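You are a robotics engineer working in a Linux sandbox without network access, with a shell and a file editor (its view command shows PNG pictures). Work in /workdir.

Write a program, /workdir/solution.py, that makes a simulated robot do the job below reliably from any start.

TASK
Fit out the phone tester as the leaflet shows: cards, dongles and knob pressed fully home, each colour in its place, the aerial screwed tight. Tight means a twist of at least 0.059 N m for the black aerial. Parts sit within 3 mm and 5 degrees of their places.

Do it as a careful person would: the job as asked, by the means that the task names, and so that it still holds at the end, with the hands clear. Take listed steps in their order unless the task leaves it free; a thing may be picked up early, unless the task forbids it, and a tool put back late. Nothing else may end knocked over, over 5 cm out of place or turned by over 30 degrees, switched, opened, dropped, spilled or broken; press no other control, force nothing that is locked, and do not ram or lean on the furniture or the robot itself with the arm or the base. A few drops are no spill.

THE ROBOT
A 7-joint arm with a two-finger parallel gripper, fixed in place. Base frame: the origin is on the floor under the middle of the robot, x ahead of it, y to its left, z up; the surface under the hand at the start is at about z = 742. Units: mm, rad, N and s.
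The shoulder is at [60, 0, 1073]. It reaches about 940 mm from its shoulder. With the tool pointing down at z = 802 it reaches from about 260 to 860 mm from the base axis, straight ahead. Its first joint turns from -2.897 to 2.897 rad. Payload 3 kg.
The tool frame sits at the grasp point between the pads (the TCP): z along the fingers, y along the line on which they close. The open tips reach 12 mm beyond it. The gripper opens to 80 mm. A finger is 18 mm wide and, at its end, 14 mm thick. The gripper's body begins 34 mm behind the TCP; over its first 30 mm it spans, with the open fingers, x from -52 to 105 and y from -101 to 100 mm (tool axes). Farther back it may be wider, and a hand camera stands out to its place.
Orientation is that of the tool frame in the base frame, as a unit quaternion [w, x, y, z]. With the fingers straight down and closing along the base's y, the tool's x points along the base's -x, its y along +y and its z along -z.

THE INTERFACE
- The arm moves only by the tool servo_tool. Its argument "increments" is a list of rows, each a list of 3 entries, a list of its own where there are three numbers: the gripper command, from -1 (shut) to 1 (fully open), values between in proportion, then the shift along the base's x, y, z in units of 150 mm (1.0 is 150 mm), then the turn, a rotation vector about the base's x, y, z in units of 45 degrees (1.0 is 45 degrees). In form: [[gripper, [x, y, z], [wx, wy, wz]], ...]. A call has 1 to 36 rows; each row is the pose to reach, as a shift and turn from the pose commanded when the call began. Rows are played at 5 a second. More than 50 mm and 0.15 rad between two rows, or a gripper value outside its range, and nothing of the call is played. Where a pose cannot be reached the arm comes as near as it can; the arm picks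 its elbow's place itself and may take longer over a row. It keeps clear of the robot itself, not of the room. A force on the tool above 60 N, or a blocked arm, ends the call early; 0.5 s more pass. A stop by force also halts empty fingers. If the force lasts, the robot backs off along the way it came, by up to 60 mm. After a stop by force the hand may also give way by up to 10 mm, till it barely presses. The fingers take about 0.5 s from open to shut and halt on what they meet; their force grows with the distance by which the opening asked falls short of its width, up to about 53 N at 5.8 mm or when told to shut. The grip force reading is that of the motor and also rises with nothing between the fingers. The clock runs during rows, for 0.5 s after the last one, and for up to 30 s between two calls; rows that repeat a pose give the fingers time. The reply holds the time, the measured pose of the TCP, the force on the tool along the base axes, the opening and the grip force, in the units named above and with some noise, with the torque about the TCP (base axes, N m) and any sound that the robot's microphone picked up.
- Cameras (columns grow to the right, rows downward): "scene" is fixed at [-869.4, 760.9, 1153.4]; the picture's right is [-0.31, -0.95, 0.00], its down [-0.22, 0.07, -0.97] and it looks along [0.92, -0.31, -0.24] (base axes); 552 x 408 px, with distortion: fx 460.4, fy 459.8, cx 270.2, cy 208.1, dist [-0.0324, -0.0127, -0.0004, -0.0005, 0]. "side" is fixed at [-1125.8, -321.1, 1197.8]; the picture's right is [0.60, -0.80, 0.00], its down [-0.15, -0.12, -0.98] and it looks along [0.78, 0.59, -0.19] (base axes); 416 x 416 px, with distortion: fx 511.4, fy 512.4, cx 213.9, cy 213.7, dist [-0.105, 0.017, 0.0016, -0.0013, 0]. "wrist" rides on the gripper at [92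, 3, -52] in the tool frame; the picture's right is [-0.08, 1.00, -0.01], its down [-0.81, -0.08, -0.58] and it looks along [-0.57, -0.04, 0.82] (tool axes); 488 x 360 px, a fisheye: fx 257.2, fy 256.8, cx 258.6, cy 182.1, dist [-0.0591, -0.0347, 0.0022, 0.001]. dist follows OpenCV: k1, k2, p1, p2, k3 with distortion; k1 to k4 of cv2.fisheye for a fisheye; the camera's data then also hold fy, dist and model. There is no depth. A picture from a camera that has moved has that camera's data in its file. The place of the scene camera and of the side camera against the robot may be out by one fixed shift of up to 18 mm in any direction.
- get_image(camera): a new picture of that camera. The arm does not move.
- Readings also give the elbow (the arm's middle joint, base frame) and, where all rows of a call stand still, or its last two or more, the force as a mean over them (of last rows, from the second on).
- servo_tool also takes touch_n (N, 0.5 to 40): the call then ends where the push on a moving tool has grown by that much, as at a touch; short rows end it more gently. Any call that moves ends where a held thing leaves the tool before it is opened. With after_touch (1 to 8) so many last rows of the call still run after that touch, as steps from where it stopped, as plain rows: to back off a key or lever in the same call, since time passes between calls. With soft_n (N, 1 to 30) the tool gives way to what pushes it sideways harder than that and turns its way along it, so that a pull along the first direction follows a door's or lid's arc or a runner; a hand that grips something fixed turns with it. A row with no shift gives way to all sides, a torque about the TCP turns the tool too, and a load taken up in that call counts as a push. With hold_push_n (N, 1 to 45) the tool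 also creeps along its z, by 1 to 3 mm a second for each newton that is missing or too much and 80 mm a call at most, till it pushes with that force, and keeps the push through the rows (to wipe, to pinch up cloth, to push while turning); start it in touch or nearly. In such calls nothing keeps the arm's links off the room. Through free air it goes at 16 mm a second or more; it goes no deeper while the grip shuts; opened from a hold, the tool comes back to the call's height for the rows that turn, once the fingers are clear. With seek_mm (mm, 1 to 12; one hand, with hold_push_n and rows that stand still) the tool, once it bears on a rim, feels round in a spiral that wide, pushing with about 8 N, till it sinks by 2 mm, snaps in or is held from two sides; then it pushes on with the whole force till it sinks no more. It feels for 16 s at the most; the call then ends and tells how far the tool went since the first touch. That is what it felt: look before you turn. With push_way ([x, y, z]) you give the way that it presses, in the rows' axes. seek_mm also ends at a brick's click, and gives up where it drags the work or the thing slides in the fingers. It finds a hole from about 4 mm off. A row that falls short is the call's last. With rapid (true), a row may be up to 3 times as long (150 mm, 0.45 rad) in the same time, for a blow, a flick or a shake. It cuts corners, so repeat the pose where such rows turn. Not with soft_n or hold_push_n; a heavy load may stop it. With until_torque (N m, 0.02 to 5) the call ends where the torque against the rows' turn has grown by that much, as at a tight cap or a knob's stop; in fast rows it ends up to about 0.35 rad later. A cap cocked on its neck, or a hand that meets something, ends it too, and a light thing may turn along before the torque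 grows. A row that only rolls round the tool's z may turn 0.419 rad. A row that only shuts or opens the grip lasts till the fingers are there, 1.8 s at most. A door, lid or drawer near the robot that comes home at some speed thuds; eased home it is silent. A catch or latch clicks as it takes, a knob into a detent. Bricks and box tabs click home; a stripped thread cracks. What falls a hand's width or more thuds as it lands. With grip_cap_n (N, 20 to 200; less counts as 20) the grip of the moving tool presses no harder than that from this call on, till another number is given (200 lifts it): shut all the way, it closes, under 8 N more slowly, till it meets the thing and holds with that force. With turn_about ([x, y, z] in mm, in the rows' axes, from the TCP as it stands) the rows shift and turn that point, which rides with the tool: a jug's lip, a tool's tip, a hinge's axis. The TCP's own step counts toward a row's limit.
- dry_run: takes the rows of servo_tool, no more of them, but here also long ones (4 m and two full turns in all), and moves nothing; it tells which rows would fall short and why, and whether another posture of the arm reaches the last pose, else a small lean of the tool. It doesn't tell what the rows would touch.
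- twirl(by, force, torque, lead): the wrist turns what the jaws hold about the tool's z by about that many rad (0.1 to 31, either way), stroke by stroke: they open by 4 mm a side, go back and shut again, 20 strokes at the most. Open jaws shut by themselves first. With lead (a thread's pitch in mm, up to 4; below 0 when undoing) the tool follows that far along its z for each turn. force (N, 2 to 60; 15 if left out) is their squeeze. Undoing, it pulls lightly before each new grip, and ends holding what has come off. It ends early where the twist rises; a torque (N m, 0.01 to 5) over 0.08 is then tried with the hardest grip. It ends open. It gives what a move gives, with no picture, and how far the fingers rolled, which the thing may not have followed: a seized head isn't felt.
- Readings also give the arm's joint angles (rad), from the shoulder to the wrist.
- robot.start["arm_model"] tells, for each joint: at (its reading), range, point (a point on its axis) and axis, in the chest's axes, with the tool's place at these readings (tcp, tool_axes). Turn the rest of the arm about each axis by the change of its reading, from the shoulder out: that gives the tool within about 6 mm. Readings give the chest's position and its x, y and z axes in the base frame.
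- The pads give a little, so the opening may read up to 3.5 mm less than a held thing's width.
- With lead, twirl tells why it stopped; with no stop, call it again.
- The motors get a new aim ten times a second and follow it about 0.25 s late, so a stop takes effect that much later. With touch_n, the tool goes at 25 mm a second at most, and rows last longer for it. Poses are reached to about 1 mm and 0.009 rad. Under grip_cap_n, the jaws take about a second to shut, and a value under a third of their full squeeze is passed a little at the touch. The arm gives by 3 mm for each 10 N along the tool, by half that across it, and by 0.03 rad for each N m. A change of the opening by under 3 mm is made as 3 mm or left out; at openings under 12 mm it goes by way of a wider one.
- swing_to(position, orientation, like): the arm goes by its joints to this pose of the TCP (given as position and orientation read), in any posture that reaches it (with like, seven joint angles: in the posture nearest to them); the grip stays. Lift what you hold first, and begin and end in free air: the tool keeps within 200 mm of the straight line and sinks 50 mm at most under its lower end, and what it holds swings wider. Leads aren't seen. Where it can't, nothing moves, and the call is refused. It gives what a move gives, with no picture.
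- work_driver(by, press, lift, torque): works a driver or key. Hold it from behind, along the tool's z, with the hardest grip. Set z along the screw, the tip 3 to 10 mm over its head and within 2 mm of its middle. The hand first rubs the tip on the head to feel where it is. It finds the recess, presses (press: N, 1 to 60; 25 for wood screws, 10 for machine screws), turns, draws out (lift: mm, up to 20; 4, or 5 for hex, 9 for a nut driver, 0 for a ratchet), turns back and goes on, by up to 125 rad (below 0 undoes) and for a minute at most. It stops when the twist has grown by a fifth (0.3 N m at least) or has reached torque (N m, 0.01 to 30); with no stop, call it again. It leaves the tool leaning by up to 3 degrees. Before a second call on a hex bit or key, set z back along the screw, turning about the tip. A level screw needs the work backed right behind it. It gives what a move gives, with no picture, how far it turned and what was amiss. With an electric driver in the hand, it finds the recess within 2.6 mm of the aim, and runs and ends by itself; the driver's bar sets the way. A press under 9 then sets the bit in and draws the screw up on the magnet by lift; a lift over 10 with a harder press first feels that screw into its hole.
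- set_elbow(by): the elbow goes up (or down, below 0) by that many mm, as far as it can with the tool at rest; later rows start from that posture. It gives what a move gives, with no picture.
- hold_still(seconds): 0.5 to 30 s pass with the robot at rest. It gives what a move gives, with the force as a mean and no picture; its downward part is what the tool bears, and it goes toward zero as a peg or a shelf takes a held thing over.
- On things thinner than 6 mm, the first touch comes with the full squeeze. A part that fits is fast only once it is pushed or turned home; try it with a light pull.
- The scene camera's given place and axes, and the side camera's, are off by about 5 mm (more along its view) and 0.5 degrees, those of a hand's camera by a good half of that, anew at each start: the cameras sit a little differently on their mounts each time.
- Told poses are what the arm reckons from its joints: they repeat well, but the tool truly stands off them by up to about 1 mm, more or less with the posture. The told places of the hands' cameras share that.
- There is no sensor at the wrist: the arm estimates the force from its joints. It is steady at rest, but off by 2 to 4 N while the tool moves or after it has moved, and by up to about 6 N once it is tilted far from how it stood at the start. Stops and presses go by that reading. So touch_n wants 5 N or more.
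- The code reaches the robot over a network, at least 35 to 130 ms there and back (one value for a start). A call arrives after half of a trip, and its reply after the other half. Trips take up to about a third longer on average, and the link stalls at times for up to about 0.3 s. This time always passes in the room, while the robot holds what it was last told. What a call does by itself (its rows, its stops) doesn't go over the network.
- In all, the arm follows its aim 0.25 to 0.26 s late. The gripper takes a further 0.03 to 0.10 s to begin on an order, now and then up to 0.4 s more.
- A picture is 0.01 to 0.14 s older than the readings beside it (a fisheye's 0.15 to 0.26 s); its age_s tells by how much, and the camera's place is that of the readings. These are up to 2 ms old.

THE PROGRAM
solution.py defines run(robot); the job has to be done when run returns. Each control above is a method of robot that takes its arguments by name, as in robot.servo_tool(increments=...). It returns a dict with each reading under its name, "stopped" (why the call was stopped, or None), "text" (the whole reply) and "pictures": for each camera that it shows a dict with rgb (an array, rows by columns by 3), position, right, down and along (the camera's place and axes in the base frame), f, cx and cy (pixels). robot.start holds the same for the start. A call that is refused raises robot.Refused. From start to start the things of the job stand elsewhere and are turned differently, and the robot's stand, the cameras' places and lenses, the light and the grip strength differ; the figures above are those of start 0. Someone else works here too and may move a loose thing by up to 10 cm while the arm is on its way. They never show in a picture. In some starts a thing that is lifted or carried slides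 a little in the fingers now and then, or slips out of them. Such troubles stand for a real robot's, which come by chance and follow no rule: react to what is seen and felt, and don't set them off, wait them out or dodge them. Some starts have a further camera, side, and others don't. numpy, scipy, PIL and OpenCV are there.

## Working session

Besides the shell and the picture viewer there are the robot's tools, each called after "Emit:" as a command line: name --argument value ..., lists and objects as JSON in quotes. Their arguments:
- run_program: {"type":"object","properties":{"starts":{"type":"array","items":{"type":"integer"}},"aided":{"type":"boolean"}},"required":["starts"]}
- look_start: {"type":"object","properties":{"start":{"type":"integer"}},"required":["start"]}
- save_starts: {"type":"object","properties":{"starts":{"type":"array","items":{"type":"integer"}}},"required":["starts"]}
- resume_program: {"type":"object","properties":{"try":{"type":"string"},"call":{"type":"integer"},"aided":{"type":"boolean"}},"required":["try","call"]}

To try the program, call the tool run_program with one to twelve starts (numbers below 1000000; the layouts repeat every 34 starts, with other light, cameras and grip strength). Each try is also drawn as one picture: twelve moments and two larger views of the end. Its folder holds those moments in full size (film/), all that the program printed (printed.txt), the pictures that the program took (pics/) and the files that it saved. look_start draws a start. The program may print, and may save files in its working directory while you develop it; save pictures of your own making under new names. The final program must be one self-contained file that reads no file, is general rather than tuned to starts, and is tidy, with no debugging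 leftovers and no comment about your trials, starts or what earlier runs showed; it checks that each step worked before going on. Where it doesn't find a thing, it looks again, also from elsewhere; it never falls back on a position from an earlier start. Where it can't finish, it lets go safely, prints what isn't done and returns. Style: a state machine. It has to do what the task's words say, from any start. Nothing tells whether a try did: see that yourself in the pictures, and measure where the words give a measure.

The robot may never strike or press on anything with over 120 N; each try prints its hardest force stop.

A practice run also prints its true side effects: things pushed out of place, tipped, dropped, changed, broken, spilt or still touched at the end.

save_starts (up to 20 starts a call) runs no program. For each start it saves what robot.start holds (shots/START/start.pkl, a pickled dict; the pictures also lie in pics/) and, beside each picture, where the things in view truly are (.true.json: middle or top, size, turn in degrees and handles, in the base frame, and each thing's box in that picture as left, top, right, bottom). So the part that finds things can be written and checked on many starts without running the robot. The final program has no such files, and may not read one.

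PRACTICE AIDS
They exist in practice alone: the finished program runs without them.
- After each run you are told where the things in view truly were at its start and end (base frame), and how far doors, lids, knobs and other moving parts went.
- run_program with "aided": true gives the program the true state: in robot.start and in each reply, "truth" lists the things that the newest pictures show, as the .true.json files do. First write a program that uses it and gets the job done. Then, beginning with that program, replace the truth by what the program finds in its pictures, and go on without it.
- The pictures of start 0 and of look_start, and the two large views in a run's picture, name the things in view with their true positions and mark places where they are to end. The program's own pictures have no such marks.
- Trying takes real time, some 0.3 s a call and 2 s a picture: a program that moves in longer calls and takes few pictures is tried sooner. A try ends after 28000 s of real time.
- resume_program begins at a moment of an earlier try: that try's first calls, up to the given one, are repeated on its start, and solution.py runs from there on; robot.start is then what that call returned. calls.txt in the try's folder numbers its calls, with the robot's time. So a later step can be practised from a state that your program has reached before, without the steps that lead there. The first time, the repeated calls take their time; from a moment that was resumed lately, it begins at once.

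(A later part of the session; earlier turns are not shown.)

```bash
cd /workdir && wc -l src/*.py
```

```text
    30 src/00_head.py
   265 src/10_geometry.py
   169 src/20_models.py
   276 src/30_vision.py
   365 src/40_finders.py
   236 src/50_arm.py
   362 src/60_plan.py
   471 src/70_job.py
  2174 total
```

```bash
cd /workdir && cat src/70_job.py
```

```text
# ---------------------------------------------------------------------------------------------
# The job
# ---------------------------------------------------------------------------------------------

TIGHTENING_TORQUE = 0.09
CLEAR_SPOT = (0, -80, 230)              # in the tester's frame
MOST_SETBACKS, MOST_STEPS = 10, 90      # for each part
LEAST_SUPPORT = {CARD: 0.55, DONGLE: 0.65, KNOB: 0.42, AERIAL: 0.4}     # an empty socket has edges too

# Aim in the tester's frame, turn from straight ahead, pitch and distance of the survey's views.
SURVEY = (((0, 90, 0), 0, 0.3, 400), ((-130, -30, 0), 50, -0.2, 330), ((0, 0, BOARD), 80, 0.3, 220),
          ((0, 0, BOARD), 0, -0.4, 190), ((0, 0, BOARD), -70, 0, 200), ((130, -30, 0), -50, -0.2, 330),
          ((0, 0, 0), 0, -0.25, 380))


class State(Enum):
    LOCATE = auto()
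    SURVEY = auto()
    INVENTORY = auto()
    CHOOSE = auto()
    FIND = auto()
    SWEEP = auto()
    PICK = auto()
    CARRY = auto()
    LAY = auto()
    INSERT = auto()
    PRESS = auto()
    SCREW = auto()
    CHECK = auto()
    RECOVER = auto()
    WITHDRAW = auto()
    END = auto()


class Job:
    """Each state is a method of its name, which returns the next state or raises a Setback."""

    def __init__(self, robot):
        self.arm, self.scene, self.state = Arm(robot), Scene(), State.LOCATE
        self.leaflet, self.views = None, []
        self.part, self.stroke = None, None
        self.place, self.aim = None, None       # where the part is bound for, and its pose there
        self.grasp, self.hold = None, None      # as it was taken, and as it was last seen
        self.steps, self.setbacks = Counter(), Counter()
        self.tries, self.just_found = 0, None
        self.unchecked = None                   # the step in which parts were moved since the last check

    def run(self):
        while self.state is not State.END:
            state = self.state
            try:
                self.state = getattr(self, state.name.lower())()
            except Exception as setback:        # a refusal or a failed fit is a setback too
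                print(f"{state.name} {self.part.name if self.part else 'bench'}: {setback}")
                self.setbacks[self.part] += 1
                self.state = State.RECOVER
            self.steps[self.part] += 1
            if state is State.WITHDRAW:
                self.state = State.END
            elif self.setbacks[self.part] >= MOST_SETBACKS or self.steps[self.part] >= MOST_STEPS:
                self.state = State.WITHDRAW
        left = [part.name for part in self.pending] if self.scene.parts else ["everything"]
        print(f"Not done: {', '.join(left)}." if left else "The tester is fitted out.")

    # Means that the states share

    @property
    def pending(self):
        return [part for part in self.scene.parts if part.status is not Status.FITTED]

    @property
    def holding(self):
        return self.part is not None and self.part.status is Status.HELD

    def space(self, part=None):
        return Space(self.arm, self.scene, part)

    def follow(self, route):
        if not route:
            raise Setback("there is no free way")
        self.arm.move(*route)
        self.arm.raise_elbow()

    def travel(self, goal):
        space, grasp = self.space(), self.grasp if self.holding else None
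        route = space.route(goal, grasp)
        if not route:
            self.unwind()
        self.follow(route or space.route(goal, grasp))

    def set_jaws(self, opening):
        """Sets the empty jaws, once the hand is high enough for the fingers to move freely."""
        arm, space = self.arm, self.space()
        swept = sum((fingers(round(width)) for width in np.linspace(arm.opening, opening, 5)), ())
        rise = next((rise for rise in range(0, 81, 10)
                     if space.gap_to(Body(arm.pose.raised(rise), swept)) > 6), 0)
        if rise and arm.can_follow([arm.pose.raised(rise)]):
            arm.move(arm.pose.raised(rise), stride=10)
        arm.jaws(opening)

    def unwind(self):
        """Puts the elbow up, and turns the wrist back, well over the bench, if it has turned over."""
        arm, tester, here = self.arm, self.scene.tester, self.arm.pose
        arm.raise_elbow()
        spot = tester.world(CLEAR_SPOT) if tester else here.origin
        for rise, share in itertools.product((1, 0.8, 0.6), (1, 0.5, 0)):
            high = here.raised(rise * max(spot[2] - here.origin[2], 0))
            way = high, high.shifted(share * (spot - high.origin) * (1, 1, 0))
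            if arm.is_wound and arm.can_follow(way):
                self.follow(way)
                if arm.swing_over(spot):
                    return

    def look(self, target, turn, pitch, distance, earlier=()):
        """A view of the target, from as nearly that side as there is room for, and unlike the
        earlier ones. Each setback moves the viewpoint a little."""
        arm, space, gazes = self.arm, self.space(), []
        self.unwind()
        self.set_jaws(WIDE_OPEN)
        heading = self.scene.tester.yaw + QUARTER + turn + 0.25 * np.sin(2 * self.setbacks[self.part])
        for swerve, tilt, back in itertools.product(np.arange(-180, 180, 20) * DEG,
                                                    (0, 0.2, -0.2, 0.4, 0.6), (0, 50, 120)):
            axes = hand_axes(heading + swerve, pitch + tilt)
            gaze = Pose(target - axes @ arm.camera.world((0, 0, distance + back)), axes)
            repeats = any(view.camera.axes[:, 2] @ axes @ arm.camera.axes[:, 2] > 0.88 for view in earlier)
            gazes.append((abs(swerve) + 2 * abs(tilt) + 0.006 * back + 3 * repeats, gaze))
        routes = (space.route(gaze) for _, gaze in ranked(gazes) if space.gap(gaze, WIDE_OPEN) > 18)
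        self.follow(next(filter(None, routes), None))
        return arm.view()

    def look_round(self, target, distance):
        views = []
        for turn in np.array([-95, 0, 95]) * DEG * np.sign(self.arm.posture(self.arm.pose).roll):
            views.append(self.look(target, turn, 0, distance, views))
        return views

    def hover(self, tool, opening):
        """Goes over the part and checks that it is still there. Gives the tool's pose for it."""
        part = self.part
        self.set_jaws(opening + 18)
        self.travel(backed_off(tool))
        outline = part.kind.outline if part.pose.tilt <= STANDING else part.kind.whole_outline
        found = refit([part.contrasted(self.arm.view())], part.pose, outline, Pose.level(tool.origin),
                      doubt(1.5, 1.5), self.scene.bodies(part))
        shift = found.pose.origin - part.pose.origin
        if found.support > 0.35 and length(shift) < 3.5:
            part.pose, tool = part.pose.shifted(shift / 2), tool.shifted(shift / 2)
        elif found.visible > 8 and part is not self.just_found:
            raise Setback("it is not where it was")
        self.just_found = None
        self.arm.jaws(opening)
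        return tool

    def close_in(self, tool):
        if self.arm.move(tool, stride=5, touch_n=10):
            raise Setback("the hand met something")
        self.arm.settle(tool)

    def let_go(self, status):
        part = self.part
        part.pose = part.home.pose if status is Status.FITTED else self.arm.pose.carrying(self.hold.held)
        part.status = status
        self.arm.jaws(self.grasp.opening)
        self.arm.move(backed_off(self.arm.pose), stride=10, rest=1)

    def put_down(self):
        arm = self.arm
        arm.move(arm.pose.raised(self.scene.tester.origin[2] - arm.pose.origin[2]), stride=2, touch_n=6)
        self.let_go(Status.LOST)

    # The states

    def locate(self):
        """Finds the tester, looking round the robot if it is not in sight."""
        arm, self.scene = self.arm, Scene()
        if arm.is_behind_mast:
            arm.swing_round_mast()
        first = bearing(arm.pose.origin - arm.shoulder)
        tester = spot_tester(arm.view())
        for turn in np.array([0, -40, 40, -80, -120]) * DEG:
            if tester is None:
                spot = arm.shoulder + 510 * towards(first + turn)
                spot[2] = ROUGH_BENCH_HEIGHT + 300
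                self.travel(Pose(spot, hand_axes(first + turn)))
                tester = spot_tester(arm.view())
        if tester is None:
            raise Setback("the tester was not found")
        self.scene.tester = tester
        return State.SURVEY

    def survey(self):
        """Views the bench from all sides, and sets the camera's mount right on the tester."""
        scene, tester = self.scene, self.scene.tester
        self.views, self.leaflet = [], None
        for aim, turn, pitch, distance in SURVEY:
            self.views.append(self.look(tester.world(aim), turn * DEG, pitch, distance))
            if self.leaflet is None:
                self.leaflet = find_leaflet(self.views[0], tester).sure("the leaflet")
                scene.fixtures = [Body(sheet_of(self.leaflet), SHEET)]
        for spread, wide in ((doubt(8, 8, 6, yaw=1.5, size=0.02), True), (doubt(1, 1, 1), False)):
            fits = [fit([view], tester, tester_outline, spread, wide=wide) for view in self.views]
            traces = [found.traces[0] for found in fits if found.support > 0.7]
            if len(traces) < 4:
                raise Setback("the tester was not seen well")
            tester = calibrate(traces, tester, self.arm.mount)
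        self.leaflet = find_leaflet(self.views[0], tester).sure("the leaflet")
        scene.tester = tester
        scene.fixtures = [Body(sheet_of(self.leaflet), SHEET), Body(tester, TESTER_CASE),
                          Body(tester, TESTER_FITTINGS)]
        return State.INVENTORY

    def inventory(self):
        """Reads the leaflet, and lists each part with where it is and where it belongs."""
        scene, tester, views, parts = self.scene, self.scene.tester, self.views, []
        views.append(self.look(sheet_of(self.leaflet).world((*PLAN_MIDDLE, 0)),
                               wrap(self.leaflet.yaw - tester.yaw), 0.15, 240))
        white, plan = read_plan(views[-1], self.leaflet)

        def add(kind, name, pose, spot, turn=0.0, colour=None):
            paints = [colour if paint is None else white / PAPER * paint for paint in kind.paints]
            home = Place(tester.child((*spot, kind.home), turn), kind.turns,
                         tester.scale * (kind.mouth - kind.home))
            parts.append(Part(kind, name, paints, home, pose))

        def screens():
            return scene.fixtures + [Body(part.pose, part.kind.solids) for part in parts]

        for kind in (CARD, DONGLE):
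            rack = find_rack(views, tester, kind, screens()).sure(f"the {kind.name}s' rack")
            stock = read_rack(views, rack, kind, white)
            scene.fixtures.append(Body(rack, kind.rack))
            scene.seats[kind] = [Place(pose, 2, rack.scale * (kind.rack[0].high[2] - kind.rest))
                                 for pose, _ in stock.values()]
            farthest_first = -1 if tester.local(rack.origin)[0] < 0 else 1
            for name, spot, turn in plan[kind][::farthest_first]:
                pose, colour = stock[name]
                add(kind, f"{name} {kind.name}", pose, spot, turn, colour)
        greys = [view.sorted_against(white * STEEL) for view in views]
        for kind, spot, its_views in ((KNOB, SHAFT, greys), (AERIAL, STUD, views)):
            found = find_standing(its_views, tester.child(kind.rest * UP), 380, kind, screens())
            add(kind, kind.name, found.sure(f"the {kind.name}", 0.53 - 0.04 * self.setbacks[None]), spot)
        scene.fixtures.append(Body(parts[-1].pose.child(-AERIAL.rest * UP), AERIAL_STAND))
        scene.seats[AERIAL] = [Place(parts[-1].pose, AERIAL.turns, 0)]
        scene.parts = parts
        return State.CHOOSE

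    def choose(self):
        """Chooses a part of the leaflet's present step, and how to bring it home. Before that, a
        loose part that could not be grasped where it is when its turn comes is moved."""
        scene, pending = self.scene, self.pending
        step = pending[0].kind if pending else None
        if self.unchecked not in (None, step):
            return State.CHECK
        if not pending:
            return State.WITHDRAW

        def precedence(part):
            return part.status is not Status.LOST, not part.sits_in(part.home), not scene.is_loose(part)

        for part in sorted(pending, key=precedence):
            self.part, space = part, self.space(part)
            if part.status is Status.LOST:
                return State.FIND
            if part.sits_in(part.home):
                return State.SCREW if part.kind is AERIAL else State.PRESS
            plan = part.kind is step and space.way_home(part.pose)
            if not plan and scene.is_loose(part) and not space.later().way_home(part.pose):
                plan = space.way_aside() if part.pose.tilt <= STANDING else space.way_into_the_open()
            if plan:
                break
        else:
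            self.part = pending[0]
            plan = self.setbacks[self.part] and self.space(self.part).way_into_the_open()
        if not plan:
            raise Setback("there is no room to grasp it")
        self.unchecked = step
        if isinstance(plan, Stroke):
            self.stroke = plan
            return State.SWEEP
        self.grasp, self.place = plan
        self.aim = self.space(self.part).placing(*plan)[1]
        return State.PICK

    def find(self):
        """Looks for a part round where it was last, and then all over the bench."""
        part, scene = self.part, self.scene

        def ground(point):
            return replace(scene.tester, origin=np.append(point[:2], scene.tester.origin[2]))

        def best_pose(views, spot, half_width):
            finder = find_knob if part.kind is KNOB else find_part
            return finder(views, ground(spot), half_width, part, scene.bodies(), scene.free_seats(part))

        all_over = [scene.tester.world((x, -30, 0)) for x in (-150, 150)]
        for aims, distance, half_width in (([part.pose.origin], 290, 160), (all_over, 360, 380)):
            views = [view for aim in aims for view in self.look_round(ground(aim).origin, distance)]
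            middle = best_pose(views, np.mean(aims, axis=0), half_width)[1].world(part.kind.middle)
            merit, pose = best_pose(views + self.look_round(middle, 190), middle, 65)
            if merit > 0.8 - 0.03 * self.setbacks[part]:
                part.pose, part.status, self.just_found = pose, Status.WAITING, part
                return State.CHOOSE
        raise Setback("it was not found")

    def sweep(self):
        """Moves a part that the fingers cannot get round toward the open."""
        arm, part, stroke = self.arm, self.part, self.stroke
        part.misgrips.append(part.pose.within(stroke.start))
        part.strokes.append((part.pose, stroke))
        self.set_jaws(0)
        self.travel(stroke.start.raised(HOVER))
        self.close_in(stroke.start.raised(8 * stroke.drags))
        if not stroke.drags:
            arm.move(stroke.start.shifted(stroke.shift), stride=5, touch_n=8)
        elif arm.move(stroke.start.raised(-6), stride=1.5, touch_n=6):
            arm.move(*[arm.pose] * 4, arm.pose.shifted(stroke.shift), stride=4,
                     hold_push_n=8, push_way=[0, 0, -1])
        part.pose, part.status = part.pose.shifted(stroke.shift), Status.LOST
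        arm.move(arm.pose.shifted(HOVER * UP - 4 * stroke.way), stride=10)
        return State.FIND

    def pick(self):
        """Takes the part, and lifts it off its seat."""
        arm, part, grasp = self.arm, self.part, self.grasp
        tool = self.hover(part.pose.holder(grasp.held), grasp.opening)
        shallow = grasp.bite < 6
        part.misgrips.append(grasp.held)
        self.close_in(backed_off(tool, 4 * shallow))
        if shallow:
            arm.move(backed_off(tool, -4), stride=1, touch_n=5)
        offset = (part.pose.within(arm.pose).origin - grasp.held.origin) * (1, 0, 1)
        arm.jaws(0)
        if not (grasp.width - 4 if self.place.steady else 0.6) < arm.opening < grasp.width + 3.5:
            raise Setback("the jaws did not close on it")
        if part.pose.tilt > STANDING and arm.move(arm.pose.raised(15), stride=2, touch_n=20):
            raise Setback("the jaws have caught something fixed")
        part.misgrips.pop()
        self.grasp, part.status = replace(grasp, held=grasp.held.shifted(offset)), Status.HELD
        self.hold, self.tries = self.grasp, 0
        arm.move(tool.raised(HOVER), stride=8, rest=1)
        return State.CARRY

    def carry(self):
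        """Brings the part over its place, and looks whether it has slid down in the fingers.
        Whether it has also turned is harder to see, and is asked only once it has not gone in."""
        arm, grasp, place = self.arm, self.grasp, self.place
        self.tries += 1
        self.travel(self.aim.holder(grasp.held).raised(place.depth + 20))
        if not place.steady:
            return State.LAY
        view = self.part.contrasted(arm.view())
        frame, spread = ((view.tool, doubt(x=2, y=0.3, z=2.5, pitch=4)) if self.tries == 2
                         else (Pose.level(view.tool.origin), doubt(x=0.6, y=0.6, z=4)))
        found = refit([view], view.tool.carrying(grasp.held), grasp.kind.outline, frame, spread)
        held = found.pose.within(view.tool)
        has_slid = found.support > 0.6 and length(held.origin - grasp.held.origin) > 4
        self.hold = replace(grasp, held=held) if has_slid else grasp
        return State.INSERT

    def lay(self):
        """Lays the part down in the open, to be taken anew."""
        self.put_down()
        return State.FIND

    def insert(self):
        """Feels the part into its place. In its home, a push fit is pressed through its snap."""
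        arm, part, place = self.arm, self.part, self.place
        tool, push_fit = self.aim.holder(self.hold.held), place is part.home and part.kind is not AERIAL

        def offset():
            return (arm.pose.origin - tool.origin) @ place.pose.axes

        self.close_in(tool.raised(place.depth + 8))
        unloaded, arm.snapped = arm.force, False
        arm.move(tool.raised(-4), stride=1.5, touch_n=6)
        entered, light_push = part.kind.entered, 14 if push_fit else 3
        if place.depth and not (arm.snapped or arm.press(unloaded, light_push, tool.origin[2] + entered)):
            if not arm.seek() and length(offset()) > entered:
                raise Setback("it did not go in")
        if push_fit:
            slid = length(self.hold.held.origin - self.grasp.held.origin)
            arm.press(unloaded, 44, tool.origin[2] - 4 - slid)
        along, across, height = offset()
        beside = abs(across) > 3 if push_fit else np.hypot(along, across) > 4.5 and height < 1
        if beside and not arm.snapped:
            raise Setback("it went down beside its place")
        self.let_go(Status.FITTED if arm.snapped else Status.LOST if push_fit else Status.WAITING)
        return State.CHOOSE

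    def press(self):
        """Presses a part that stands in its home with the shut fingertips."""
        arm, part = self.arm, self.part
        tool = self.space(part).over(part.home.pose.world(part.kind.top * UP) + FINGERTIP * UP, 0)
        self.set_jaws(0)
        self.travel(tool.raised(part.home.depth + 12))
        unloaded, arm.snapped = arm.force, False
        arm.move(tool.raised(-4), stride=1.5, touch_n=6)
        arm.press(unloaded, 48, tool.origin[2] - 4)
        height = arm.pose.origin[2] - tool.origin[2]
        arm.move(tool.raised(HOVER), stride=10)
        if not arm.snapped and abs(height) > 1.5:
            raise Setback("it did not go home")
        part.pose, part.status = part.home.pose, Status.FITTED
        return State.CHOOSE

    def screw(self):
        """Turns the aerial on its stud till it takes the torque. Where the hand cannot stand
        upright so far out, it cranks, and twirls only a little to feel the torque."""
        arm, part = self.arm, self.part
        point = part.home.pose.world(AERIAL.grip * UP)
        outward = bearing(point - arm.shoulder)
        far = arm.posture(Pose(point, hand_axes(outward))).slack < 1
        tool = Pose(point, hand_axes(outward + 0.3, 5.5 * DEG)) if far else self.space(part).over(point, 20)
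        self.hover(tool, 20)
        self.close_in(tool)
        for _ in range(5):
            if far:
                arm.crank(point, 4)
            arm.settle(tool)
            if arm.twirl(0.6 if far else 10, TIGHTENING_TORQUE, THREAD_PITCH):
                part.pose, part.status = part.home.pose, Status.FITTED
                arm.jaws(24)
                arm.move(arm.pose.raised(HOVER), stride=10)
                return State.CHOOSE
        raise Setback("it did not get tight")

    def check(self):
        """Looks the tester over after a step. A fitted part that is not seen in its home is looked for."""
        scene = self.scene
        views = self.look_round(scene.tester.world((0, 0, BOARD + 20)), 250)
        for part in scene.parts:
            if (part.status is Status.FITTED
                    and fit_in_home(views, part, scene.bodies(part)).support < LEAST_SUPPORT[part.kind]):
                part.status = Status.LOST
        self.unchecked = None
        return State.CHOOSE

    def recover(self):
        """Backs off. A part that is still held is tried again or laid down, any other is looked for."""
        arm, part = self.arm, self.part
        if part is None:
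            return State.LOCATE
        if self.holding and arm.opening < 1:
            back = part.pose.origin - arm.pose.origin
            part.pose = replace(part.pose, origin=arm.pose.origin + unit(back) * min(length(back), 80))
        if not self.holding or arm.opening < 1:
            part.status = Status.LOST
            arm.jaws(max(arm.asked_opening, arm.opening + 12))
        if arm.pose.origin[2] < self.scene.tester.origin[2] + 130:
            arm.move(backed_off(arm.pose), stride=8)
        if self.holding and self.tries >= 3:
            part.misgrips.append(self.grasp.held)
            space = self.space()
            self.place = min(self.scene.lying_places(part.kind, arm.pose.carrying(self.grasp.held)),
                             key=lambda place: space.placing(self.grasp, place)[0])
            self.aim = self.place.pose
        return State.CARRY if self.holding else State.FIND

    def withdraw(self):
        """Sets down what is still held, and takes the hand clear."""
        arm, tester = self.arm, self.scene.tester
        if self.holding:
            self.put_down()
        if tester:
            spot = tester.world(CLEAR_SPOT)
            self.travel(Pose(spot, hand_axes(bearing(spot - arm.shoulder))))
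        return State.END


def run(robot):
    Job(robot).run()
```

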